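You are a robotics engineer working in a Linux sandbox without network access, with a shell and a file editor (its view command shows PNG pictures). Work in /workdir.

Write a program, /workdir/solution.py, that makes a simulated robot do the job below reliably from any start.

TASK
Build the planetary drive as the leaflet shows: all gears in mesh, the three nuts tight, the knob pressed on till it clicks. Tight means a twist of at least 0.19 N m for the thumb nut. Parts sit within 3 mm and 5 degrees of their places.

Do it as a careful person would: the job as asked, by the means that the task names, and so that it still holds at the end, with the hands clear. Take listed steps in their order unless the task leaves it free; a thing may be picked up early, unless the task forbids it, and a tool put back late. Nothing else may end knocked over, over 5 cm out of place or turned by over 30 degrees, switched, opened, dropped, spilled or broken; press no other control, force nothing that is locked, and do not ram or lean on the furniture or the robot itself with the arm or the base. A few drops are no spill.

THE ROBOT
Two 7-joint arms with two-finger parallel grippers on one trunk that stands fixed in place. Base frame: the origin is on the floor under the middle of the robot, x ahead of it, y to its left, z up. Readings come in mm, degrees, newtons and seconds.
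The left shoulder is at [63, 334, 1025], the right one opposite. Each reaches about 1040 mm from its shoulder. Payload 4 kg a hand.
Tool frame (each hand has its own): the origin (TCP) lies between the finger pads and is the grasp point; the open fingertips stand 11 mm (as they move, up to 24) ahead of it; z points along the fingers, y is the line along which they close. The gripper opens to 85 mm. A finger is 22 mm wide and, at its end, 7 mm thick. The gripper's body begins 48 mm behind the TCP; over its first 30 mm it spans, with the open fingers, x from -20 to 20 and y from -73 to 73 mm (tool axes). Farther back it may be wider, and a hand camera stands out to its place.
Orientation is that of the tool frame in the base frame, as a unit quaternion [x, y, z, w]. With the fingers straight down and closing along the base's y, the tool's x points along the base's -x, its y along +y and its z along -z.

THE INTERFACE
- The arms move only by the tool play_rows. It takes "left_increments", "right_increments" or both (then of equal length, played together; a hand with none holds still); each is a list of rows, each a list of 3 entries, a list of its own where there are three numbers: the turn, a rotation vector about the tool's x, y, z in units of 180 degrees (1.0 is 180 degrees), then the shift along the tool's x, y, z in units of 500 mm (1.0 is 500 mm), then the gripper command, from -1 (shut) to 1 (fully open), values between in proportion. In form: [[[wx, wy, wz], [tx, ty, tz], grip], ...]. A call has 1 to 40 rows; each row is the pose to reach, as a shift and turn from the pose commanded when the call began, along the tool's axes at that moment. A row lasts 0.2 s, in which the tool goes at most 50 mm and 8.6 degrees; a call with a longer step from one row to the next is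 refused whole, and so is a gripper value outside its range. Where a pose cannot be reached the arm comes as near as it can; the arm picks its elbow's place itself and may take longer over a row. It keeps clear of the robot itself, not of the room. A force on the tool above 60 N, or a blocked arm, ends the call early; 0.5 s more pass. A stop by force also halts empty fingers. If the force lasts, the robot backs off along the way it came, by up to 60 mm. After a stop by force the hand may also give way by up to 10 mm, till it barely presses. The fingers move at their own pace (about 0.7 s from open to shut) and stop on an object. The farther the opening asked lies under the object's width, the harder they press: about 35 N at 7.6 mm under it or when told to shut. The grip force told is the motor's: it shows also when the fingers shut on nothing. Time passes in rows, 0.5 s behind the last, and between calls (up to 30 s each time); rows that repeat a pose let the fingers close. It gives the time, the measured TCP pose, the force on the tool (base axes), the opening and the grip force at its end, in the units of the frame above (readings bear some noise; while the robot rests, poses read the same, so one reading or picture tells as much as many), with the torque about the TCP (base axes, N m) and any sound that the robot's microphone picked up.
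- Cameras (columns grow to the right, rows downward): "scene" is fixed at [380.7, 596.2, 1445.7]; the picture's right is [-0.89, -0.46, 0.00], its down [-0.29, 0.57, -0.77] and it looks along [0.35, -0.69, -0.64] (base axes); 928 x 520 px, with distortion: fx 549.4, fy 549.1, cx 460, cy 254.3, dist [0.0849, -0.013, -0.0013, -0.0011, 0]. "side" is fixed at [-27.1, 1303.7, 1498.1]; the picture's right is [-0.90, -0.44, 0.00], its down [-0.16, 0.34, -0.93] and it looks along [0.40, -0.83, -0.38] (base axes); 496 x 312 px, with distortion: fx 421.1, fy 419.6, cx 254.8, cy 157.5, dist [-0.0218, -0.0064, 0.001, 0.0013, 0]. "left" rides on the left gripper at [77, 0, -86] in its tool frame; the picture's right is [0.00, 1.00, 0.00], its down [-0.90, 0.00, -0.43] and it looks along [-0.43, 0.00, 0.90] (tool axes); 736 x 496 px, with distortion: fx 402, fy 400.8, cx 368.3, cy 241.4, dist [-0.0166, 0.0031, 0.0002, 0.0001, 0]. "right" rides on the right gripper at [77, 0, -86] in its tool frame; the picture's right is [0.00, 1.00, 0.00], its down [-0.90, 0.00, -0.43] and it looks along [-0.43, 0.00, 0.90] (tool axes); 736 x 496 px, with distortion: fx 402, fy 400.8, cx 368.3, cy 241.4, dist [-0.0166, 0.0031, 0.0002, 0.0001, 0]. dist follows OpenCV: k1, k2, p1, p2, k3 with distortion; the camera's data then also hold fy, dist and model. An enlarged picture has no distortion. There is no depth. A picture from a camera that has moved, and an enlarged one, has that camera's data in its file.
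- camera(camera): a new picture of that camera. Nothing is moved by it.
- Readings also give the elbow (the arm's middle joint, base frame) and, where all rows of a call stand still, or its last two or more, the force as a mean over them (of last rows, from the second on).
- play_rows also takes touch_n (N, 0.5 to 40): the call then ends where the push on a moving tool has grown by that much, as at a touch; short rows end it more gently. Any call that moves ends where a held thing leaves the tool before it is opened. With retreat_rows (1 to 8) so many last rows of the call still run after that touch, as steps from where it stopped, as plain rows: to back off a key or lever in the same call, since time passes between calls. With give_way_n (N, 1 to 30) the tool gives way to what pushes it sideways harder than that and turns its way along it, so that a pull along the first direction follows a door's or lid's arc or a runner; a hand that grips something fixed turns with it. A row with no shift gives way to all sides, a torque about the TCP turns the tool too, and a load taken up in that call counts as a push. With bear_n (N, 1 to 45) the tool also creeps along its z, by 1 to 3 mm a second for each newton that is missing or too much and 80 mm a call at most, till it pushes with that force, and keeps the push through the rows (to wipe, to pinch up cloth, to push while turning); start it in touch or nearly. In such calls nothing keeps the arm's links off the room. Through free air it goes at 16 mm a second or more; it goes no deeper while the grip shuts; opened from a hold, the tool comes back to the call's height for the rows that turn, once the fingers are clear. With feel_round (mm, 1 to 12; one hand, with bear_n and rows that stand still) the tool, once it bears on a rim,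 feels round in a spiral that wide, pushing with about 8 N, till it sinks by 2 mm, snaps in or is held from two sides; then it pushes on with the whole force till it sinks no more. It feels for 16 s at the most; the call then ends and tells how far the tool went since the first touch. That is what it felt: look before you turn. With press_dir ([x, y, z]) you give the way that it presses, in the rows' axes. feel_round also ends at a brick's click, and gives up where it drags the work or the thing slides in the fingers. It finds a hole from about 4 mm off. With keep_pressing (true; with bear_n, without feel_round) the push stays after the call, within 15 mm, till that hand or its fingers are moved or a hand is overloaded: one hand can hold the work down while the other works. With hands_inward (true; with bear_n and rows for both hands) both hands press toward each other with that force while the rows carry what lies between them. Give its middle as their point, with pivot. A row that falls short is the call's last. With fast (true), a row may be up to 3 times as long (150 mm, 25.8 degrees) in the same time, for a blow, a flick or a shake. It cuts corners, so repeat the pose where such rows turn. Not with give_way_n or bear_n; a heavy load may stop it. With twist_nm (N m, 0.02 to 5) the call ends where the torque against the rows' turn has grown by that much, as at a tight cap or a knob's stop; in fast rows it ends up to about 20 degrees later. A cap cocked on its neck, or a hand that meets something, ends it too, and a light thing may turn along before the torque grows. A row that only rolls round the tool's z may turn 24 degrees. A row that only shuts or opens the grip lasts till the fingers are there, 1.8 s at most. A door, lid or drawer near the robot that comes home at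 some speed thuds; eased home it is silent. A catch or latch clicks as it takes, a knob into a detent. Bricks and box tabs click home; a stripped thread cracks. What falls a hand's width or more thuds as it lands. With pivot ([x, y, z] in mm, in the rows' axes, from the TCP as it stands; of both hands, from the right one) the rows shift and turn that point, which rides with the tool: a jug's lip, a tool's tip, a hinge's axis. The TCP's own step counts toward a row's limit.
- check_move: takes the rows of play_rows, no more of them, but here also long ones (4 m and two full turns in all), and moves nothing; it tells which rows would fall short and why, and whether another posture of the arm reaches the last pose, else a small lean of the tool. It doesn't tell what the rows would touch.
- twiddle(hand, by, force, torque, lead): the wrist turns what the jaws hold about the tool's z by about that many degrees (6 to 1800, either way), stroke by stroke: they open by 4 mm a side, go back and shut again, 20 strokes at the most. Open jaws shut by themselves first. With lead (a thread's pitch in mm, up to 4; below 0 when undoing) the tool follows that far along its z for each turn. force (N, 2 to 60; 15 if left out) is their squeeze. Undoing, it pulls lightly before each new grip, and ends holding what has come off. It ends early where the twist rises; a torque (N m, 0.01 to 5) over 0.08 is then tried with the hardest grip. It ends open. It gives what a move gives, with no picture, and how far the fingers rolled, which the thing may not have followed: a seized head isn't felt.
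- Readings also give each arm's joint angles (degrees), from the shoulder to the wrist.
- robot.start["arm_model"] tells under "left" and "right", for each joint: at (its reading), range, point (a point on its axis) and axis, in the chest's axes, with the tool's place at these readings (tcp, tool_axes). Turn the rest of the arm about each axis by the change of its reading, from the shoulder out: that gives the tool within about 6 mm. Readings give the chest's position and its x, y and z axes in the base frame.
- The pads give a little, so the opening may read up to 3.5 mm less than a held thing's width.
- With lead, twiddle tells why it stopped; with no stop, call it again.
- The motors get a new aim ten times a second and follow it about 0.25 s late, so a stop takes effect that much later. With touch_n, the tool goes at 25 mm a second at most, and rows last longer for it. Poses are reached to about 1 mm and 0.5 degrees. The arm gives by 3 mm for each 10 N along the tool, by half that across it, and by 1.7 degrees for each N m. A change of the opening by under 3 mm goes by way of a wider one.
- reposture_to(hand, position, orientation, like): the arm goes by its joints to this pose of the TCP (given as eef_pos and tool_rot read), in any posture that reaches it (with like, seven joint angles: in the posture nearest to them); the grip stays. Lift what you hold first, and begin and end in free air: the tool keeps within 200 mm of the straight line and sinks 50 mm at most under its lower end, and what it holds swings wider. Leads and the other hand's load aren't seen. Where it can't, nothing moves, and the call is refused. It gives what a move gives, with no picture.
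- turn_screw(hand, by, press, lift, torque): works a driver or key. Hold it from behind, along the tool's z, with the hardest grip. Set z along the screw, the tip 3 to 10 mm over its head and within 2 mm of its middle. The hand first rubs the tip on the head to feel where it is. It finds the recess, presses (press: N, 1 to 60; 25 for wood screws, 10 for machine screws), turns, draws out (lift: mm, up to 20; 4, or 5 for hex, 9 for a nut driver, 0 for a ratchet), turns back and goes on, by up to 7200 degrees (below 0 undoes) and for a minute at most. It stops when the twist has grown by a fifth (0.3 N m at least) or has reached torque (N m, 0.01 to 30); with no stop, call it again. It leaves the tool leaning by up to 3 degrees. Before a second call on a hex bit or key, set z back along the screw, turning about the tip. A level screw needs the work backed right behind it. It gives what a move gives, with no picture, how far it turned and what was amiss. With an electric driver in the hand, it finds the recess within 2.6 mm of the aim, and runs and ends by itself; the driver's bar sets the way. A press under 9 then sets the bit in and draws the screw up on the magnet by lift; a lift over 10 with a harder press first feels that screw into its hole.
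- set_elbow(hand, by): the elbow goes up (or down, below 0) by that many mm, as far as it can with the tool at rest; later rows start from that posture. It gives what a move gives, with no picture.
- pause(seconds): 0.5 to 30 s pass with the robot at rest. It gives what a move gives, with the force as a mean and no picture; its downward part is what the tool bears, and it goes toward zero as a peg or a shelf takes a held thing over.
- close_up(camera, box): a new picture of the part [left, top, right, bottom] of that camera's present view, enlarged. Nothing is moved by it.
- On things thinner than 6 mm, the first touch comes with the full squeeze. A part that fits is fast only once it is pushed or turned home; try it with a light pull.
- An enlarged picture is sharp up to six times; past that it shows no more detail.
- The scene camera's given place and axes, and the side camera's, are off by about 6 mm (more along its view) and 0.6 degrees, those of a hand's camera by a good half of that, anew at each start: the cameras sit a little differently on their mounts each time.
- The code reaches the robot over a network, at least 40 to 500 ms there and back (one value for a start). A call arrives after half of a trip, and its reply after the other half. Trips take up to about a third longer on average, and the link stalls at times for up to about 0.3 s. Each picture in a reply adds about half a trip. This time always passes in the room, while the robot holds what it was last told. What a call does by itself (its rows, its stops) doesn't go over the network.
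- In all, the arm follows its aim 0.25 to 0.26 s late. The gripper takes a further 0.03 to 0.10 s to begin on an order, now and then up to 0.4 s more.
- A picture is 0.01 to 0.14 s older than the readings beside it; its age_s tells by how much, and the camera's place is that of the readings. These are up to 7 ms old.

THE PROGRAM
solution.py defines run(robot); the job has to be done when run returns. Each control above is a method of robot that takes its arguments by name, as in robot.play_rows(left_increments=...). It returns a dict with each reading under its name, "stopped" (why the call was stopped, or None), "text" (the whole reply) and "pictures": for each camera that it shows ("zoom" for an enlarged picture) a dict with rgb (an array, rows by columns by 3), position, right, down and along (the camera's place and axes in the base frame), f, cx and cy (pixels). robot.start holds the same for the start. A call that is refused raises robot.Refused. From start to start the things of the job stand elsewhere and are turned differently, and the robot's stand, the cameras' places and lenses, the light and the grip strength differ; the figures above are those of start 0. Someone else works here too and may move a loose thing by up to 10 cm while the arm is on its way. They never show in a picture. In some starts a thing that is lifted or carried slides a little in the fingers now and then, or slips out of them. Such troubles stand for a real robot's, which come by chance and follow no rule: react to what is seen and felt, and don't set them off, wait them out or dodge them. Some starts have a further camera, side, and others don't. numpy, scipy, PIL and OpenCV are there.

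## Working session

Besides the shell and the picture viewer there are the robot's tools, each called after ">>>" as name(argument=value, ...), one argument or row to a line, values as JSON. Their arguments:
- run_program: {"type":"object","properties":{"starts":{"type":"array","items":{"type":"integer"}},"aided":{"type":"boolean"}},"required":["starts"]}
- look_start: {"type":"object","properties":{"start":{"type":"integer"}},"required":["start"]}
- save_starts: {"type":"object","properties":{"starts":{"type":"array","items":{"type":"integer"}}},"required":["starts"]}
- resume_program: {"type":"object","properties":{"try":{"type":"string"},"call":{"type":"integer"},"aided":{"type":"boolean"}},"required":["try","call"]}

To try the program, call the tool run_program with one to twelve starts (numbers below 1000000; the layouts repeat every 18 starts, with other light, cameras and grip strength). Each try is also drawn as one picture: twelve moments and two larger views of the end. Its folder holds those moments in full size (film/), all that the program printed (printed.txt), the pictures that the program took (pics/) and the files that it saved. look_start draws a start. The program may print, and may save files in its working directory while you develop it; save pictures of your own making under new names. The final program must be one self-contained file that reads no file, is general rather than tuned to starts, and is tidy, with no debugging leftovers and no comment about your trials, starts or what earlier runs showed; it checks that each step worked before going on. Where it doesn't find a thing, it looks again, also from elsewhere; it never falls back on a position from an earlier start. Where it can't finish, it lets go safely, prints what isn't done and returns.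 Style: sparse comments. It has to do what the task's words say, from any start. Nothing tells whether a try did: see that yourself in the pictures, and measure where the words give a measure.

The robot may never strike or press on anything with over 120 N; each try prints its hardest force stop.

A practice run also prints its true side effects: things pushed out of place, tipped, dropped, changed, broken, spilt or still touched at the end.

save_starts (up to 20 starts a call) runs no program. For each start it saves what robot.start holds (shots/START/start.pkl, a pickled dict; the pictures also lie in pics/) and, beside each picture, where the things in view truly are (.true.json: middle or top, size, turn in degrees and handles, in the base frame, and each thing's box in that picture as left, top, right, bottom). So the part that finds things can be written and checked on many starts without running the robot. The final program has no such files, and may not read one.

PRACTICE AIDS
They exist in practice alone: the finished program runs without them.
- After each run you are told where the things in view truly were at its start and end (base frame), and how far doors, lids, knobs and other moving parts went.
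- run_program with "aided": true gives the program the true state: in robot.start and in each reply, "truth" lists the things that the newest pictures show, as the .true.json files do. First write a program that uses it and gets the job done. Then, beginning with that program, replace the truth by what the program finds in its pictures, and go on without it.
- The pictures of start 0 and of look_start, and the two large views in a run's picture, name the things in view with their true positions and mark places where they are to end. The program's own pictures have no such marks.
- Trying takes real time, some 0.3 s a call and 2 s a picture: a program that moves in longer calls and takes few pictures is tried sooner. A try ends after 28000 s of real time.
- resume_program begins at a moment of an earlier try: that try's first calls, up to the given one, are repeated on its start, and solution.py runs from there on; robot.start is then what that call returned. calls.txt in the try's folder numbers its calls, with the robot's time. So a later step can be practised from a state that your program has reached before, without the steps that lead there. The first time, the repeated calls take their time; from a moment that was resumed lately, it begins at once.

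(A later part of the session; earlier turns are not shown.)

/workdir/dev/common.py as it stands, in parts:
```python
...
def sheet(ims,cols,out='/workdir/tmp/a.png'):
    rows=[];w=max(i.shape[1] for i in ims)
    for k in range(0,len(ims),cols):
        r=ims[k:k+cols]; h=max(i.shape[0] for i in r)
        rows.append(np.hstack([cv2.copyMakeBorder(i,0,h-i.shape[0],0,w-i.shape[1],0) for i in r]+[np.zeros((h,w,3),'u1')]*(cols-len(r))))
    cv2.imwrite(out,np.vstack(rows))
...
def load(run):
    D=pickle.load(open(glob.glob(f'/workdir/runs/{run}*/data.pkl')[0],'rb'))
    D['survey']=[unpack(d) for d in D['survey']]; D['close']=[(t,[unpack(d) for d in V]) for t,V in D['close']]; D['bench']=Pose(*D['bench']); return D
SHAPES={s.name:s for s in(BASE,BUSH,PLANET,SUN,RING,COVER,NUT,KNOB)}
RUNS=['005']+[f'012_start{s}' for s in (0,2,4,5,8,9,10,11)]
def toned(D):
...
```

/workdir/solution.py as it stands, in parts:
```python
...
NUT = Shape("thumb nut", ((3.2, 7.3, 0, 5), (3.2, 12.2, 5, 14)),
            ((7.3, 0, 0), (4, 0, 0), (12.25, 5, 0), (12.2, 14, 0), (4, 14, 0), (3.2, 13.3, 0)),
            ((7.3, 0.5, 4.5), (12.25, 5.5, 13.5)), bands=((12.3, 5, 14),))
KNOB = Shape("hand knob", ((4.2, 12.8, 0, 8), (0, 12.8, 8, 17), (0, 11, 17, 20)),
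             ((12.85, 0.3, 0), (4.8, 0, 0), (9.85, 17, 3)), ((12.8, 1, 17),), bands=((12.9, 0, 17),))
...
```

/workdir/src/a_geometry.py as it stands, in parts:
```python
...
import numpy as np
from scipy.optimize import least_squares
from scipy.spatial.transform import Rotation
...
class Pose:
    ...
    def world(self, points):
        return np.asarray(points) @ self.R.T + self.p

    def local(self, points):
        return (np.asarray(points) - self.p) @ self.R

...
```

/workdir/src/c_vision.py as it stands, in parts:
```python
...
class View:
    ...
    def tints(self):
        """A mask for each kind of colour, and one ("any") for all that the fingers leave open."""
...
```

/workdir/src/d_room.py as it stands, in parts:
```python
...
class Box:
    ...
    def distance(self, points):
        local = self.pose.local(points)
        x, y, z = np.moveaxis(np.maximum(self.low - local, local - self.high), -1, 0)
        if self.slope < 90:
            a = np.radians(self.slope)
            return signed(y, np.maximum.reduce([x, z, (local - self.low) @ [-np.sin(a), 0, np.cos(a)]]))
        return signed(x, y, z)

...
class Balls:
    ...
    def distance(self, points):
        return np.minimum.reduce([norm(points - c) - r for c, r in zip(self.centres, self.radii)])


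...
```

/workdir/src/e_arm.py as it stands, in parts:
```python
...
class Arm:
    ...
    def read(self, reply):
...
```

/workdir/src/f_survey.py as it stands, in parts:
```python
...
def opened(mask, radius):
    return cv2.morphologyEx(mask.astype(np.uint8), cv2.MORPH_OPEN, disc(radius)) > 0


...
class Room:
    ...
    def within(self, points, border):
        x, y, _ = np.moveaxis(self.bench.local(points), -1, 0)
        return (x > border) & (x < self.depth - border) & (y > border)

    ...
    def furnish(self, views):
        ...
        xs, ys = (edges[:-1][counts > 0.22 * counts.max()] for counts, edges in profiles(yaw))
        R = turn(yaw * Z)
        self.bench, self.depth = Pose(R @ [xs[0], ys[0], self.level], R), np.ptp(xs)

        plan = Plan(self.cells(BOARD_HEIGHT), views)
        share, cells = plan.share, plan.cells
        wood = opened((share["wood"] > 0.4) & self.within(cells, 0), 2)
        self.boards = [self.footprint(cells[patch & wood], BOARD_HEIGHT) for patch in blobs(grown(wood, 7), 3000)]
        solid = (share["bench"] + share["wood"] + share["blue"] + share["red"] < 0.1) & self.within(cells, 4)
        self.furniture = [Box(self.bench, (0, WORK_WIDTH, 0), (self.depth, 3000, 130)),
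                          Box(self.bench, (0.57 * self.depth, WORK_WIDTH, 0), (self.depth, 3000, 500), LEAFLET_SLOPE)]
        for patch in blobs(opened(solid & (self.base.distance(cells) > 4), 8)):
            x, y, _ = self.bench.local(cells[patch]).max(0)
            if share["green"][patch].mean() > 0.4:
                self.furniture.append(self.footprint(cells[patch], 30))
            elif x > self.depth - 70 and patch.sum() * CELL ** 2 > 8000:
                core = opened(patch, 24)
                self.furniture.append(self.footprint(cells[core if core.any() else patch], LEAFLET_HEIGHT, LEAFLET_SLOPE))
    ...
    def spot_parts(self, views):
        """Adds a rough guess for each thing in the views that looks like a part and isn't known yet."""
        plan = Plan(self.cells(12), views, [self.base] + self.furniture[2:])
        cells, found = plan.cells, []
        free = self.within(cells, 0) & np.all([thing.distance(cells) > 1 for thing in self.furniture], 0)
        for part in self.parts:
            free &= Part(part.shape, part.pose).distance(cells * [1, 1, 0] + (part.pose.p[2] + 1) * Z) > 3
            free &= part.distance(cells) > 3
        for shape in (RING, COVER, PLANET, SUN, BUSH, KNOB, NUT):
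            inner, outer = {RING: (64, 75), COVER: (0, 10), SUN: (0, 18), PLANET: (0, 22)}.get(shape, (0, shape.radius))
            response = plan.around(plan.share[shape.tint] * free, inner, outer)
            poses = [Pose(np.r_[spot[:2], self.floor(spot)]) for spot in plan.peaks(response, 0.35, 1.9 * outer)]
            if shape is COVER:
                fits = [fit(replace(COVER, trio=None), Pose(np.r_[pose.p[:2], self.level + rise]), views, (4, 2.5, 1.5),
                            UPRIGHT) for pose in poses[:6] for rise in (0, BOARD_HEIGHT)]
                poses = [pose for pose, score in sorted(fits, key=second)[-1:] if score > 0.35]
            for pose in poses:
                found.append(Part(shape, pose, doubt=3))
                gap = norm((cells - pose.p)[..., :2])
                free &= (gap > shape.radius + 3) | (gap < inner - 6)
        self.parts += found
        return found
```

```bash
cd /workdir && cat dev/common.py dev/an12.py dev/e3.py
```

```text
import glob,json,pickle,os,sys,time
exec(''.join(open(f).read() for f in sorted(glob.glob('/workdir/src/*.py'))))
np.set_printoptions(precision=2,suppress=True,linewidth=190)
def loadpic(f):
    c=json.load(open(f[:-3]+'json')); c['rgb']=cv2.imread(f)[...,::-1]; return c
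def mnt(x): return Pose(np.array(x[:3],float),turn(x[3:]))
def draw(view,items,w=600,gamma=.6):
    im=(255*(view.rgb[...,::-1]/255)**gamma).astype('u1').copy()
    for shape,pose in items:
        P=pose.world(outline(shape,pose.local(view.pose.p))[0]); P=P[view.sees(P)]
        for u in view.project(P): cv2.circle(im,tuple(int(x*16) for x in u),20,(0,255,0),-1,cv2.LINE_AA,4)
    return cv2.resize(im,(w,int(w*im.shape[0]/im.shape[1])),interpolation=cv2.INTER_AREA)
def sheet(ims,cols,out='/workdir/tmp/a.png'):
    rows=[];w=max(i.shape[1] for i in ims)
    for k in range(0,len(ims),cols):
        r=ims[k:k+cols]; h=max(i.shape[0] for i in r)
        rows.append(np.hstack([cv2.copyMakeBorder(i,0,h-i.shape[0],0,w-i.shape[1],0) for i in r]+[np.zeros((h,w,3),'u1')]*(cols-len(r))))
    cv2.imwrite(out,np.vstack(rows))
def dims(shape,pose,views,reach=.4):
    f=[match_edges(shape,pose,v,reach) for v in views]
    P,N,W,S,L=(np.concatenate(c) for c in zip(*f)); P=pose.local(P); N=N@pose.R; out=[]
    for l in np.unique(L):
        k=L==l; p=P[k].copy()
        if l>=100: p-=STUDS[norm(p[:,None,:2]-STUDS[:,:2]).argmin(1)]
        J=np.c_[np.sum(unit(p*[1,1,0])*N[k],1),N[k][:,2]]; x=np.zeros(2)
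        if shape.teeth and len(shape.rims)+2*len(shape.walls)<=l:
            J[:,0]=np.sum(np.cross(Z,unit(p*[1,1,0]))*N[k],1)*np.sign(wrap(heading(p),shape.period))
        for s in (.5,.3,.15,.1,.1):
            w=S[k]/(1+((W[k]-J@x)/s)**2); x=np.linalg.solve(J.T*w@J+.05*np.eye(2),J.T*w@W[k])
        out.append(f'[{l}: r{norm(p[:,:2]).mean():.1f}{x[0]:+.2f} z{p[:,2].mean():.1f}{x[1]:+.2f} q{w.mean():.1f}]')
    return ' '.join(out)
def unpack(d):
    g=Pose(*d['given']); pic=dict(rgb=cv2.imdecode(d['rgb'],1),position=g.p,right=g.R[:,0],down=g.R[:,1],along=g.R[:,2],f=d['focal'][0],fy=d['focal'][1],cx=d['centre'][0]+.5,cy=d['centre'][1]+.5,dist=d['dist'])
    v=View(pic,g.inv()@Pose(*d['pose'])); v.hidden=behind_fingers(g@LENS.inv(),d['width']); v.side=d['side']; return v
def load(run):
    D=pickle.load(open(glob.glob(f'/workdir/runs/{run}*/data.pkl')[0],'rb'))
    D['survey']=[unpack(d) for d in D['survey']]; D['close']=[(t,[unpack(d) for d in V]) for t,V in D['close']]; D['bench']=Pose(*D['bench']); return D
SHAPES={s.name:s for s in(BASE,BUSH,PLANET,SUN,RING,COVER,NUT,KNOB)}
RUNS=['005']+[f'012_start{s}' for s in (0,2,4,5,8,9,10,11)]
def toned(D):
    B=Pose(np.r_[D['bench'].p[:2],745],D['bench'].R); cells=grid(B,(0,0),(520,900),8)
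    for side in ('left','right'):
        V=[v for v in D['survey'] if v.side==side]
        if V:
            b=bench_colour(np.vstack([sample(v.chroma(),v.project(cells))[v.sees(cells)] for v in V[:6]]))
            for v in V+[v for t,W in D['close'] for v in W if v.side==side]: v.tone=b
    return D
exec(open('/workdir/dev/common.py').read())
ims=[]
for run in [RUNS[int(i)] for i in sys.argv[1:]]:
    D=toned(load(run)); r=Room(); r.bench=D['bench']; r.depth=D['depth']; V=D['survey']
    t0=time.time(); r.find_base(V); t1=time.time(); r.furnish(V); t2=time.time(); r.spot_parts(V); t3=time.time()
    tb=[t for t in D['truth'] if t['name']=='drive base'][0]
    print(run,'bench',r.bench.p,round(r.bench.yaw,1),r.depth,'base',r.base.pose.p-tb['centre'],round(wrap(r.base.pose.yaw-tb['yaw']+30,120),1),np.diff([t0,t1,t2,t3]))
    left=r.parts[1:]; out=[]
    for t in D['truth']:
        if t['name'] in SHAPES and t is not tb:
            p=min(left,key=lambda p:norm((p.pose.p-t['centre'])[:2]),default=None); d=norm((p.pose.p-t['centre'])[:2]) if p else 99
            if d<15: left.remove(p)
            if d>3.5 or p.shape.name!=t['name']: out.append((t['name'],p and p.shape.name,int(d)))
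        if 'board' in t['name']:
            b=min(r.boards,key=lambda b:b.distance(np.array(t['centre']))); print('   board',(b.pose.world((b.low+b.high)/2)-t['centre'])[:2],(b.high-b.low)[:2],end='')
    print('\n   bad',out,'extra',[(p.shape.name,r.bench.local(p.pose.p).round()[:2].tolist()) for p in left],len(r.boards))
    c=r.cells(8); pl=Plan(c,V); sh=pl.share
    im=(np.clip(np.dstack([sh['bench']*.6+sh['blue']+sh['grey']*.9-sh['dark']*.5,sh['wood']*.3+sh['yellow']+sh['green']+sh['grey']*.9-sh['dark']*.7,sh['wood']*.5+sh['red']+sh['yellow']+sh['grey']*.9-sh['dark']*.3]),0,1)*255).astype('u1').copy()
    uv=lambda p:((r.bench.local(p)[...,1::-1]+50)/2).round().astype('i4')
    for b in r.furniture[2:]+r.boards: cv2.polylines(im,[uv(b.pose.world([[b.low[0],b.low[1],0],[b.low[0],b.high[1],0],[b.high[0],b.high[1],0],[b.high[0],b.low[1],0]]))],True,(0,0,255) if b.slope<90 else (0,255,0))
    for p in r.parts: cv2.circle(im,tuple(uv(p.pose.p).tolist()),int(p.shape.radius/2+2),(0,255,0))
    ims.append(im[::-1,::-1])
    pickle.dump(dict(bench=(r.bench.p,r.bench.R),depth=r.depth,furn=[(b.pose.p,b.pose.R,b.low,b.high,b.slope) for b in r.furniture],boards=[(b.pose.p,b.pose.R,b.low,b.high,b.slope) for b in r.boards],parts=[(p.shape.name,p.pose.p,p.pose.R) for p in r.parts]),open(f'/workdir/tmp/room_{run}.pkl','wb'))
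sheet(ims,3)
import pickle,time
def pack(arm,v): return dict(rgb=cv2.imencode('.png',v.rgb)[1],given=(v.given.p,v.given.R),pose=(v.pose.p,v.pose.R),focal=v.focal,centre=v.centre,dist=v.dist,side=arm.side,width=arm.width)
def run(robot):
    np.set_printoptions(precision=2,suppress=True,linewidth=200)
    room=Room(); ring=room.sketch(View(robot.start['pictures']['scene']))
    arms=[Arm(robot,s,room) for s in('left','right')]; arms[0].other,arms[1].other=arms[1],arms[0]
    D=dict(survey=[],close=[],cloud=[],truth=robot.start['truth'],bench=(room.bench.p,room.bench.R),depth=room.depth)
    shapes={s.name:s for s in(BASE,BUSH,PLANET,SUN,RING,COVER,NUT,KNOB)}
    near=lambda p:min(arms,key=lambda a:norm(a.shoulder-p))
    try:
        arms[1].park()
        for arm in arms:
            t=time.time()
            target=room.bench.world([270,440+(90 if arm.side=='left' else -30),30])
            if norm(target-arm.shoulder)>900: continue
            solo=norm(target-arm.other.shoulder)>1000
            views,cloud=arm.calibrate(target); print(arm.side,len(views),arm.mount.p,rotvec(arm.mount.R),np.mean(arm.offsets,0),np.std(arm.offsets,0),arm.reply['t'],round(time.time()-t))
            D['cloud'].append(cloud); D['survey']+=[pack(arm,v) for v in views]
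            for u,v in [(100,130),(400,120),(230,200),(100,400),(100,650),(400,760),(150,860)]:
                pt=room.bench.world([u,v,0])
                if near(pt) is arm or solo:
                    p,R,cost,eyes=arm.viewpoints(pt,(420,350),(-12,0,12)); cost+=(420-norm(eyes-pt))/50; cost+=(angle_between(eyes-pt,Z)/15)**2
                    try: arm.go_to_best(p,R,cost,'x'); D['survey'].append(pack(arm,arm.picture()))
                    except Trouble as e: print(u,v,e)
            old=room.furniture
            room.furniture=[Box(room.bench,(0,0,0),(room.depth,3000,45)),Box(room.bench@Pose(325*X,turn(-55*Y)),(0,190,-500),(500,650,0)),Box(room.bench@Pose(300*X,turn(-55*Y)),(0,850,-500),(500,1650,0))]
            room.parts=[Part(BASE,Pose(np.array(t['centre'])+20*Z)) for t in D['truth'] if t['name']=='drive base']
            for t in sorted([t for t in D['truth'] if t['name'] in shapes],key=lambda t:room.bench.local(t['centre'])[1]):
                pt=np.array(t['centre'])
                if near(pt) is arm or solo or t['name']=='drive base':
                    s=shapes[t['name']]; V=[]
                    if s is BASE: pt=pt+20*Z
                    try:
                        for k in range(3 if t['tilt'] or s is BASE else 2): V.append(arm.look(pt,min(s.radius,60)+14,V,slant=35 if s is BASE else 22))
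                    except Trouble as e: print(t['name'],pt,e)
                    D['close'].append((t,[pack(arm,v) for v in V]))
            print('done',arm.reply['t'],[l for l in arm.reply['text'].split('\n') if 'so far' in l]); arm.park(); room.furniture=old
    finally: pickle.dump(D,open('data.pkl','wb'))
```

```bash
cd /workdir && cat dev/e4lib.py dev/e4.py dev/e7.py dev/e8.py; ls runs tmp
```

```text
import pickle,time
np.set_printoptions(precision=2,suppress=True,linewidth=200)
def extra(o): return [l for l in o['text'].split('\n') if not l.startswith(('t:','left_','right_','chest','right joints','left joints'))]
def loc(shape,p,views):
    r=[fit(shape,Pose(np.array(p,float),turn(Z*a)),views,free=UPRIGHT) for a in (np.arange(0,shape.period,4 if shape.teeth else 5) if shape.period else [0])]
    return max(r,key=lambda x:x[1])
def setup(robot):
    room=Room(); ring=room.sketch(View(robot.start['pictures']['scene']))
    arms=[Arm(robot,s,room) for s in('left','right')]; arms[0].other,arms[1].other=arms[1],arms[0]
    arms[1].park()
    for arm in arms:
        views,cloud=arm.calibrate(room.bench.world([270,440+(90 if arm.side=='left' else -30),30]))
        print(arm.side,arm.mount.p,rotvec(arm.mount.R),np.mean(arm.offsets,0))
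        if arm.side=='left': arm.park()
    room.bench=Pose(np.r_[room.bench.p[:2],741.2],room.bench.R)
    room.furniture=[Box(room.bench@Pose(325*X,turn(-55*Y)),(0,190,-500),(500,650,0)),Box(room.bench@Pose(300*X,turn(-55*Y)),(0,850,-500),(500,1650,0))]
    shapes={s.name:s for s in(BASE,BUSH,PLANET,SUN,RING,COVER,NUT,KNOB)}
    for t in robot.start['truth']:
        if 'board' in t['name']: room.furniture.append(Box(Pose(np.array(t['centre'])+1.2*Z,turn(t['yaw']*Z)),(-130,-110,-4),(130,110,4)))
        if t['name'] in shapes: room.parts.append(Part(shapes[t['name']],Pose(np.r_[t['centre'][:2],t['foot_top_z'][0]+1.2+57*(t['name']=='drive base')])))
    return room,arms
def measure(arm,part):
    V=[];s=part.shape
    for k in range(3 if s is BASE else 2): V.append(arm.look(part.middle,min(s.radius,50 if s is BASE else 75)+12,V,slant=35 if s is BASE else 22))
    part.pose,sc=loc(s,part.pose.p,V); print('located',arm.side,s.name,part.pose.p,round(part.pose.yaw,1),round(sc,2))
def put(arm,part,seat,above,press=4):
    s=part.shape
    places=[seat@Pose(np.zeros(3),turn(a*Z)) for a in np.arange(0,359.9,s.period or 15)]
    t=time.time(); G=find_grasps(arm,part,True)
    for g in G: g.cost+=ways_to_put(arm,g.tool,g.width+7,places)[2].min()+((angle_between(g.tool.axis,-Z)-20)/20)**2
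    g=min(G,key=lambda g:g.cost); T=part.pose@g.tool
    print('grasp',len(G),round(g.cost,2),round(angle_between(g.tool.axis,-Z)),round(heading(T.R[:,0])),g.tool.p,round(time.time()-t,1))
    arm.opening=g.opening; arm.room.parts.remove(part)
    assert arm.go(T+45*Z,[T]); arm.move(T+20*Z); arm.move(T,shift=8); print(' at',arm.tcp.p-T.p)
    arm.grip(g.width+3,g.width-1,0,0); print(' width',arm.width,arm.reply[arm.side+'_finger_force'],arm.force)
    arm.load=part; arm.hold=arm.tcp.inv()@part.pose; arm.room.parts.append(part)
    arm.move(arm.tcp+40*Z,shift=15)
    def inhand():
        v=arm.close_up((arm.tcp@arm.hold).at(s.height/2),min(s.radius,70)+8); g0=arm.tcp@arm.hold
        P,sc=fit(s,g0,[v]); print(' inhand',g0.local(P.p)@g0.R.T@arm.tcp.R,rotvec(P.R@g0.R.T)@arm.tcp.R,round(sc,2),'y',round(arm.tcp.local(P.at(s.height/2))[1],2)); arm.hold=arm.tcp.inv()@P; return P
    inhand()
    p,R,c=ways_to_put(arm,arm.hold.inv(),g.width+7,places); i=(c+norm(rotvec(R@arm.tcp.R.T))/200).argmin(); place=places[i]; T=Pose(p[i],R[i])
    assert arm.go(T+(above+12)*Z,[T])
    inhand(); arm.move(place@arm.hold.inv()+(above+3)*Z)
    for k in range(3):
        P=inhand(); e=P.p-place.p; print(' err',e,round(P.tilt,2),round(wrap(P.yaw-place.yaw),2))
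        if norm(e[:2])<.3: break
        arm.move(place@arm.hold.inv()+(above+3)*Z)
    if s in(NUT,KNOB): return g
    T=place@arm.hold.inv(); arm.play(line(arm.tcp,T+-2*Z,shift=2.5),touch_n=press)
    print(' down',arm.tcp.p-T.p,arm.force,arm.moment,extra(arm.reply))
    arm.grip(g.width-4,g.width+1,g.width+7); arm.load=None; part.pose=place; part.mounted=True
    arm.move(arm.tcp+50*Z,shift=15)
    v=arm.close_up(part.middle,min(s.radius,70)+10); P,sc=fit(s,place,[v],free=UPRIGHT); print(' seated',P.p-place.p,round(wrap(P.yaw-place.yaw),1),round(sc,2),arm.reply['t'])
    if s.teeth: part.pose=Pose(place.p,P.R)
def dump(room,arms,name):
    f=lambda P:[P.p.round(3).tolist(),rotvec(P.R).round(3).tolist()]
    open(name,'w').write('STATE='+repr(dict(t=arms[1].reply['t'],bench=f(room.bench),depth=float(room.depth),furn=[(f(b.pose),np.array(b.low).tolist(),np.array(b.high).tolist()) for b in room.furniture],parts=[(p.shape.name,f(p.pose),p.mounted) for p in room.parts],arms=[(f(a.mount),np.mean(a.offsets,0).tolist()) for a in arms]))+'\n')
def restore(robot):
    g=lambda a:Pose(np.array(a[0]),turn(a[1])); shapes={s.name:s for s in(BASE,BUSH,PLANET,SUN,RING,COVER,NUT,KNOB)}
    room=Room(); room.bench=g(STATE['bench']); room.depth=STATE['depth']; room.furniture=[Box(g(a),np.array(l),np.array(h)) for a,l,h in STATE['furn']]; room.parts=[Part(shapes[n],g(a),m) for n,a,m in STATE['parts']]
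    st=dict(robot.pause(seconds=.5)); st['arm_model']=robot.start.get('arm_model') or MODEL; st['pictures']={h:robot.camera(camera=h)['pictures'][h] for h in('left','right')}; robot.start=st
    arms=[Arm(robot,s,room) for s in('left','right')]; arms[0].other,arms[1].other=arms[1],arms[0]
    for a,(m,o) in zip(arms,STATE['arms']): a.mount=g(m); a.offsets=[np.array(o)]*20
    return room,arms
def run(robot):
    room,arms=setup(robot); L,Rt=arms
    get=lambda s:[p for p in room.parts if p.shape is s]
    base=get(BASE)[0]; measure(Rt,base); B=base.pose
    for part,stud in zip(get(BUSH),STUDS): measure(Rt,part); put(Rt,part,B@Pose(stud),30)
    Rt.park(); measure(L,base); B2=base.pose
    for part,stud in zip(get(PLANET),STUDS): measure(L,part); put(L,part,B2@Pose(stud),30)
    L.park(); part=get(SUN)[0]; measure(Rt,part); put(Rt,part,B,30); Rt.park()
    part=get(RING)[0]; measure(L,part); put(L,part,B2@Pose(np.zeros(3),turn(Z*180/42)),43); L.park(); base.pose=B
    part=get(COVER)[0]; measure(Rt,part); put(Rt,part,B+16*Z,28)
    dump(room,arms,'state.py')
def run(robot):
    room,arms=restore(robot); L,A=arms
    get=lambda s:[p for p in room.parts if p.shape is s]
    base=get(BASE)[0]; B=base.pose
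    def tr():
        o=robot.camera(camera='right')
        return [(t['centre'],t['yaw']) for t in o['truth'] if t['name'] in('thumb nut','drive base') and t['centre'][2]>780 and t['centre'][0]>730]
    part=[p for p in get(NUT) if not p.mounted][0]; measure(A,part); s=NUT
    seat=B@Pose(STUDS[0]+21*Z)
    lean=20.
    b=np.arange(-180,180,15.)+heading(seat.p-A.shoulder)
    R=stance(b,lean); p=seat.p+6*Z-fingertip(25)*R[:,:,2]
    print(A.effort(p,R,33,A.obstacles(),.5))
    R=stance(heading(seat.p-A.shoulder)+0.,lean)
    T=Pose(part.pose.p+6*Z-fingertip(24.5)*R[:,2],R)
    A.opening=36; room.parts.remove(part)
    assert A.go(T+45*Z,[T]); A.move(T+20*Z); A.move(T,shift=8)
    A.grip(28,23,0,0); print('width',A.width)
    A.load=part; A.hold=A.tcp.inv()@part.pose; room.parts.append(part)
    A.move(A.tcp+40*Z,shift=15)
    def inhand(tag=''):
        g0=A.tcp@A.hold; v=A.close_up(g0.at(7),24)
        P,sc=fit(s,g0,[v]); A.hold=A.tcp.inv()@P; print(tag,'nut-seat',P.p-seat.p,'tilt',round(P.tilt,1),round(sc,2)); return P
    inhand()
    place=Pose(seat.p,turn(55*Z)@(A.tcp@A.hold).levelled().R)
    T=place@A.hold.inv()
    assert A.go(T+40*Z,[T]+[T.turned(turn(-a*Z),seat.p) for a in range(10,111,10)]); inhand(); A.move(place@A.hold.inv()+14*Z); inhand()
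    T=place@A.hold.inv()
    A.play(line(A.tcp,T+-2*Z,shift=1),touch_n=4); print('down',A.tcp.p-T.p,A.force,A.moment); P=inhand()
    T0=T+(A.tcp.p[2]-T.p[2]-0.7)*Z
    for k in range(24):
        path=[T0.turned(turn(-a*Z),seat.p)+(-a/360*Z) for a in np.linspace(0,110,15)]
        y0=heading(A.tcp.R[:,1])
        ok=A.play(path[1:]+path[-1:],twist_nm=.3)
        print(k,A.reply['t'],round(wrap(heading(A.tcp.R[:,1])-y0)),A.tcp.p-path[-1].p,A.force,A.moment,A.width,[e[:60] for e in extra(A.reply)])
        if not ok:
            done=-wrap(heading(A.tcp.R[:,1])-y0); path=[T0.turned(turn(-a*Z),seat.p) for a in np.linspace(0,done,int(done/7)+2)]
            T0=T0+(-done/360*Z)
        else: T0=T0+(-110/360*Z)
        back=[A.tcp]*2+[Pose(np.r_[q.p[:2],T0.p[2]],q.R) for q in path[::-1]]+[T0]*4
        A.play(back,openings=[33]*(len(back)-3)+[26,0,0])
        print('     ',A.tcp.p-T0.p,A.force,A.width,tr() if k%4==0 or not ok else '')
        if not ok and done<15: break
    A.grip(33,33)
    A.opening=36; A.move(A.tcp+50*Z,shift=15)
    part.pose=seat; part.mounted=True; A.load=None
    dump(room,arms,'state.py')
def run(robot):
    room,arms=restore(robot); L,A=arms
    get=lambda s:[p for p in room.parts if p.shape is s]
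    base=get(BASE)[0]; B=base.pose
    part=get(KNOB)[0]; measure(A,part); s=KNOB
    seat=B@Pose(35.5*Z)
    R=stance(heading(seat.p-A.shoulder)+0.,8.)
    T=Pose(part.pose.p+4*Z-fingertip(25.6)*R[:,2],R)
    A.opening=37; room.parts.remove(part)
    assert A.go(T+45*Z,[T])
    A.picture(); cmd=A.tcp; out=[]
    for k,d in enumerate([0*X]*3+[.3*X,-.3*X]*2+[2*X,-2*X]*2+[10*Z,-10*Z]*4+[40*Z,-40*Z]*2+[0*X]*2):
        n=cmd+d; A.play([n,n],start=cmd); cmd=n; A.picture(); out.append(f'{d} {A.tcp.p-cmd.p} {rotvec(A.tcp.R@cmd.R.T)}')
    open('err.txt','w').write('\n'.join(out))
    A.move(T+20*Z); A.move(T,shift=8)
    A.grip(29,24,0,0); print('width',A.width)
    A.load=part; A.hold=A.tcp.inv()@part.pose; room.parts.append(part)
    A.move(A.tcp+40*Z,shift=15)
    def inhand(tag=''):
        g0=A.tcp@A.hold; v=A.close_up(g0.at(10),26)
        P,sc=fit(s,g0,[v]); A.hold=A.tcp.inv()@P; print(tag,'knob-seat',P.p-seat.p,'tilt',round(P.tilt,1),round(sc,2),g0.local(P.p)); return P
    inhand()
    place=Pose(seat.p,(A.tcp@A.hold).levelled().R)
    T=place@A.hold.inv()
    assert A.go(T+40*Z,[T]); inhand(); A.move(place@A.hold.inv()+14*Z); inhand()
    T=place@A.hold.inv()
    for f in (3,4,4,4,4,4,4,4,4):
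        A.play(line(A.tcp,T+-12*Z,shift=1),touch_n=f); print('down',A.tcp.p-T.p,A.force,[e[:60] for e in extra(A.reply)],[k for k in A.reply if not k.startswith(('left','right','chest'))]); inhand()
    A.grip(33,33)
    A.opening=36; A.move(A.tcp+50*Z,shift=15)
    part.pose=seat; part.mounted=True; A.load=None
    V=[]
    for k in range(2): V.append(A.look(part.middle,30,V,slant=70))
    print(fit(KNOB,seat,V)[0].p-seat.p)
    dump(room,arms,'state.py')
runs:
002_start0
003_start0
004_start0
005_start1
006_start15
007_start15
008_start15
009_start15
010_start15
011_start15
012_start0
012_start10
012_start11
012_start2
012_start4
012_start5
012_start8
012_start9

tmp:
a.png
b.png
room_005.pkl
room_012_start0.pkl
room_012_start10.pkl
room_012_start11.pkl
room_012_start2.pkl
room_012_start4.pkl
room_012_start5.pkl
room_012_start8.pkl
room_012_start9.pkl
scenes0.png
scenes1.png
scenes2.png
```

View /workdir/start0/pics/000_scene.png

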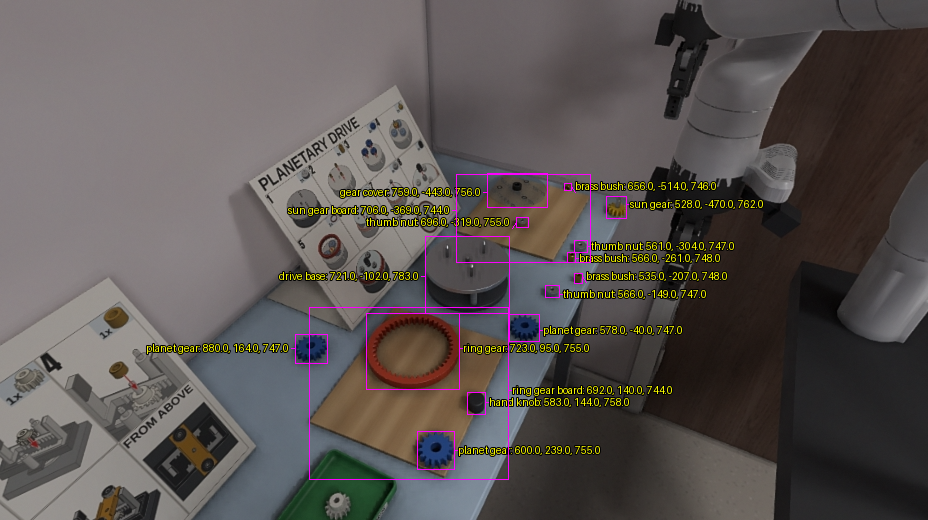

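View /workdir/tmp/a.png

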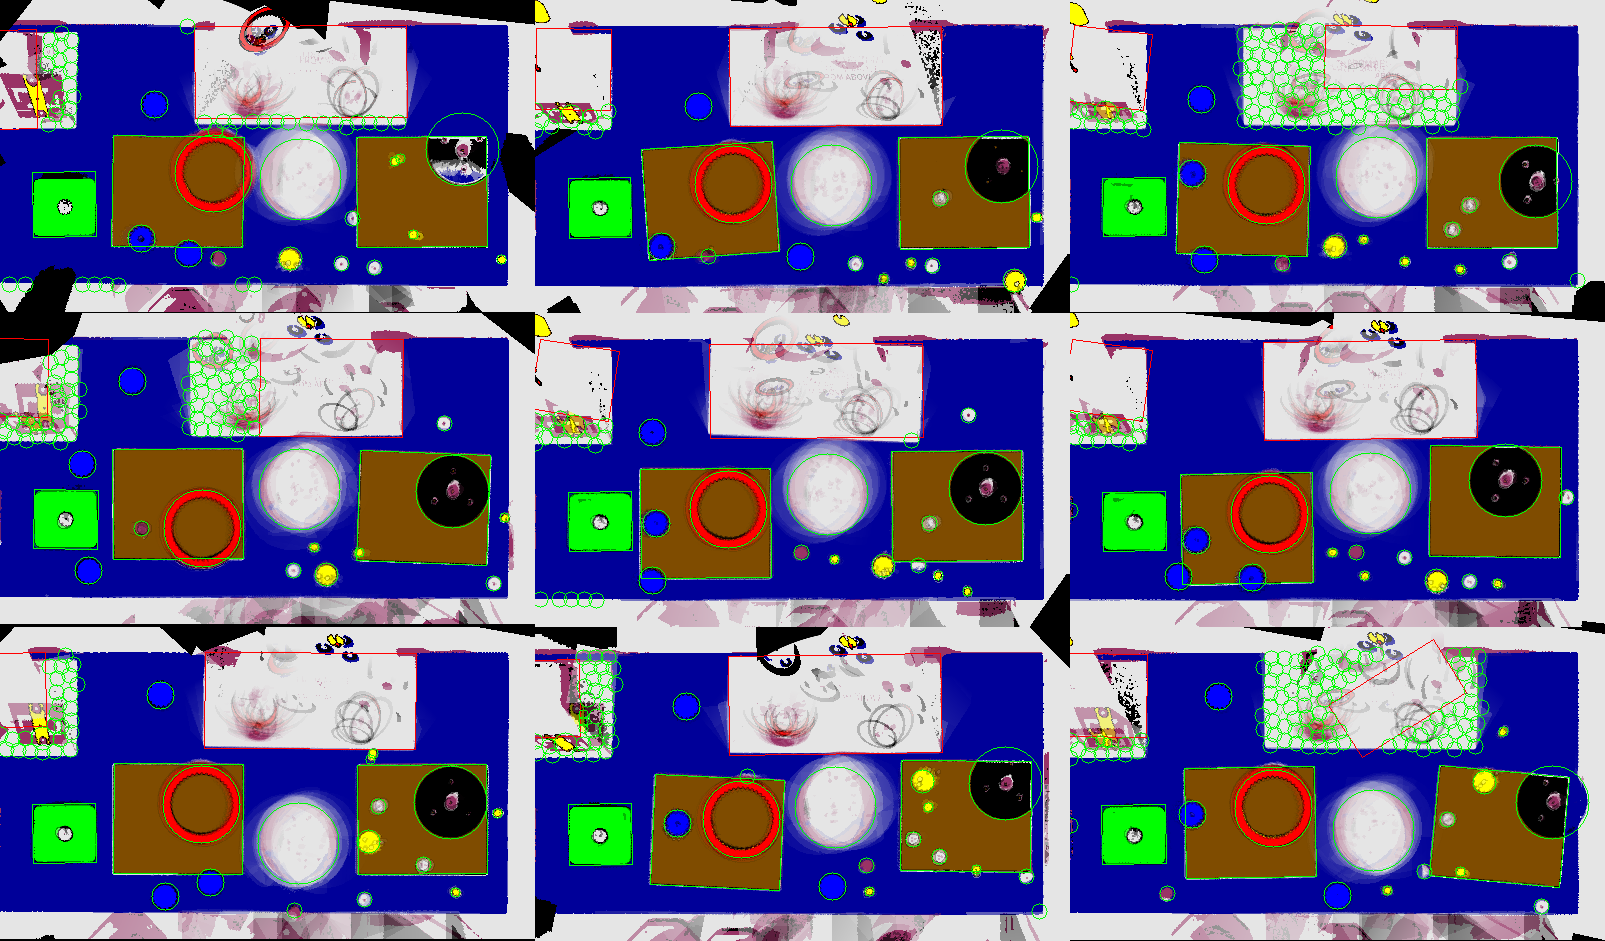

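```bash
cd /workdir && python3 - <<'E'
import re
s=open('src/f_survey.py').read()
s=s.replace('''        solid = (share["bench"] + share["wood"] + share["blue"] + share["red"] < 0.1) & self.within(cells, 4)
''','''        solid = (share["bench"] < 0.12) & (share["wood"] + share["blue"] + share["red"] < 0.7) & self.within(cells, 4)
        solid = binary_fill_holes(~opened(~solid, 1))
''')
s=s.replace("free = self.within(cells, 0) & np.all([thing.distance(cells) > 1 for thing in self.furniture], 0)","free = self.within(cells, 3) & np.all([thing.distance(cells - 11 * Z) > 2 for thing in self.furniture], 0)")
open('src/f_survey.py','w').write(s)
s=open('src/a_geometry.py').read()
s=s.replace("from scipy.optimize","from scipy.ndimage import binary_fill_holes\nfrom scipy.optimize")
open('src/a_geometry.py','w').write(s)
s=open('dev/an12.py').read()
s=s.replace("'extra',[(p.shape.name,r.bench.local(p.pose.p).round()[:2].tolist()) for p in left]","'extra',len(left),[(p.shape.name,r.bench.local(p.pose.p).round()[:2].tolist()) for p in left[:4]],[(b.high-b.low)[:2].round().tolist() for b in r.furniture[2:]]")
s=s.replace("print('   board',(b.pose.world((b.low+b.high)/2)-t['centre'])[:2],(b.high-b.low)[:2],end='')","pass")
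s=s.replace("'\\n   bad'","'   bad'")
open('dev/an12.py','w').write(s)
E
python3 dev/an12.py 0 1 2 3 4 5 6 7 8
```

```text
005 bench [ 519.32 -528.63  740.89] 0.1 524.0 base [ 0.55  0.46 15.89] -0.1 [6.28 1.01 1.94]
   bad [('thumb nut', 'thumb nut', 3)] extra 10 [('brass bush', [256.0, 218.0]), ('hand knob', [314.0, 592.0]), ('thumb nut', [310.0, 566.0]), ('thumb nut', [6.0, 970.0])] [[198.0, 424.0], [198.0, 154.0], [130.0, 126.0]] 2
012_start0 bench [ 516.1  -527.34  741.27] -0.1 524.0000000000001 base [-1.14 -0.16 16.27] -0.5 [6.62 0.99 1.09]
   bad [('sun gear', 'sun gear', 4), ('hand knob', 'hand knob', 3)] extra 0 [] [[198.0, 424.0], [214.0, 152.0], [120.0, 124.0]] 2
012_start2 bench [ 519.41 -478.34  740.31] 0.1 524.0 base [-0.13  0.59 15.31] 0.3 [6.08 0.98 1.08]
   bad [] extra 0 [] [[200.0, 426.0], [206.0, 154.0], [116.0, 126.0]] 2
012_start4 bench [706.   101.14 741.16] 45.1 522.0 base [ 0.47  0.47 16.16] -0.3 [4.13 0.91 0.88]
   bad [('planet gear', 'planet gear', 3)] extra 0 [] [[196.0, 426.0], [204.0, 156.0], [118.0, 128.0]] 2
012_start5 bench [ 517.08 -527.61  741.39] -0.1 526.0000000000001 base [ 0.28 -0.37 16.39] 0.1 [5.63 0.88 1.07]
   bad [('sun gear', 'sun gear', 4)] extra 0 [] [[201.0, 427.0], [208.0, 154.0], [118.0, 126.0]] 2
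012_start8 bench [ 516.58 -528.1   741.01] -0.1 526.0000000000001 base [-0.03  0.49 16.01] -0.0 [5.91 1.19 1.26]
   bad [] extra 0 [] [[198.0, 426.0], [208.0, 154.0], [118.0, 126.0]] 2
012_start9 bench [ 520.04 -628.18  741.53] 0.1 524.0 base [ 0.2   0.38 16.53] -0.4 [6.01 1.2  1.25]
   bad [('hand knob', 'hand knob', 6)] extra 0 [] [[194.0, 424.0], [208.0, 154.0], [118.0, 126.0]] 2
012_start10 bench [738.37  -8.09 741.14] 44.9 526.0000000000001 base [ 0.    0.44 16.14] -0.2 [3.87 1.04 0.89]
   bad [('sun gear', 'sun gear', 4)] extra 1 [('thumb nut', [278.0, 594.0])] [[200.0, 426.0], [198.0, 154.0], [126.0, 126.0]] 2
012_start11 bench [ 518.29 -578.43  741.23] -0.1 524.0000000000001 base [ 0.11  0.47 16.23] -0.2 [5.97 0.95 1.05]
   bad [] extra 0 [] [[190.0, 428.0], [208.0, 154.0], [118.0, 128.0]] 2
```

View /workdir/tmp/a.png

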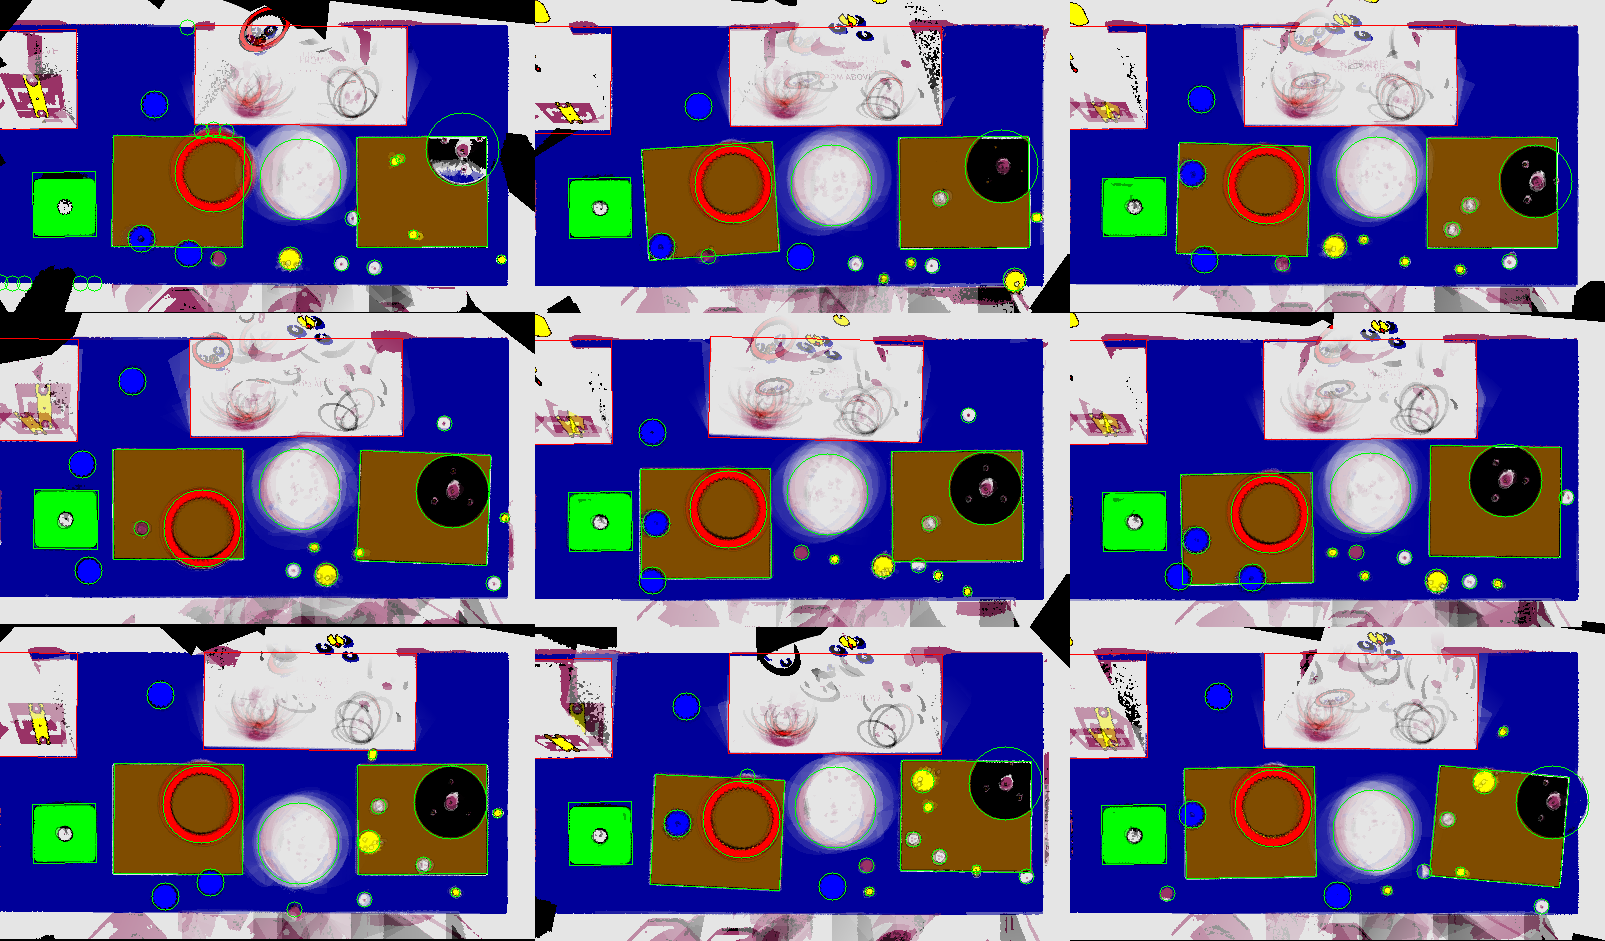

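```bash
cd /workdir && cat > dev/an13.py <<'E'
exec(open('/workdir/dev/common.py').read())
ims=[]
for run in RUNS:
    D=toned(load(run))
    for t,V in D['close']:
        s=SHAPES[t['name']]
        if (t['tilt']>3 or s in (NUT,KNOB) and min(D['bench'].local(t['centre'])[:2])<35) and V:
            if not ims: print(t)
            for v in V[:2]:
                im=(255*(v.rgb[...,::-1]/255)**.6).astype('u1').copy()
                c,_=cv2.findContours(v.tints[s.tint].astype('u1'),cv2.RETR_LIST,cv2.CHAIN_APPROX_NONE); cv2.drawContours(im,c,-1,(0,0,255),2)
                im=cv2.resize(im[:,120:616],(200,200),interpolation=cv2.INTER_AREA); cv2.putText(im,f"{run[-2:]} {t['tilt']}",(2,12),0,.45,(0,255,0)); ims.append(im)
sheet(ims,8)
E
python3 dev/an13.py
```

```text
{'name': 'planet gear', 'centre': [584.0, 111.0, 753.0], 'size': [50.0, 50.0, 15.0], 'yaw': 0.0, 'tilt': 13, 'foot_top_z': [740.0, 766.0]}
```

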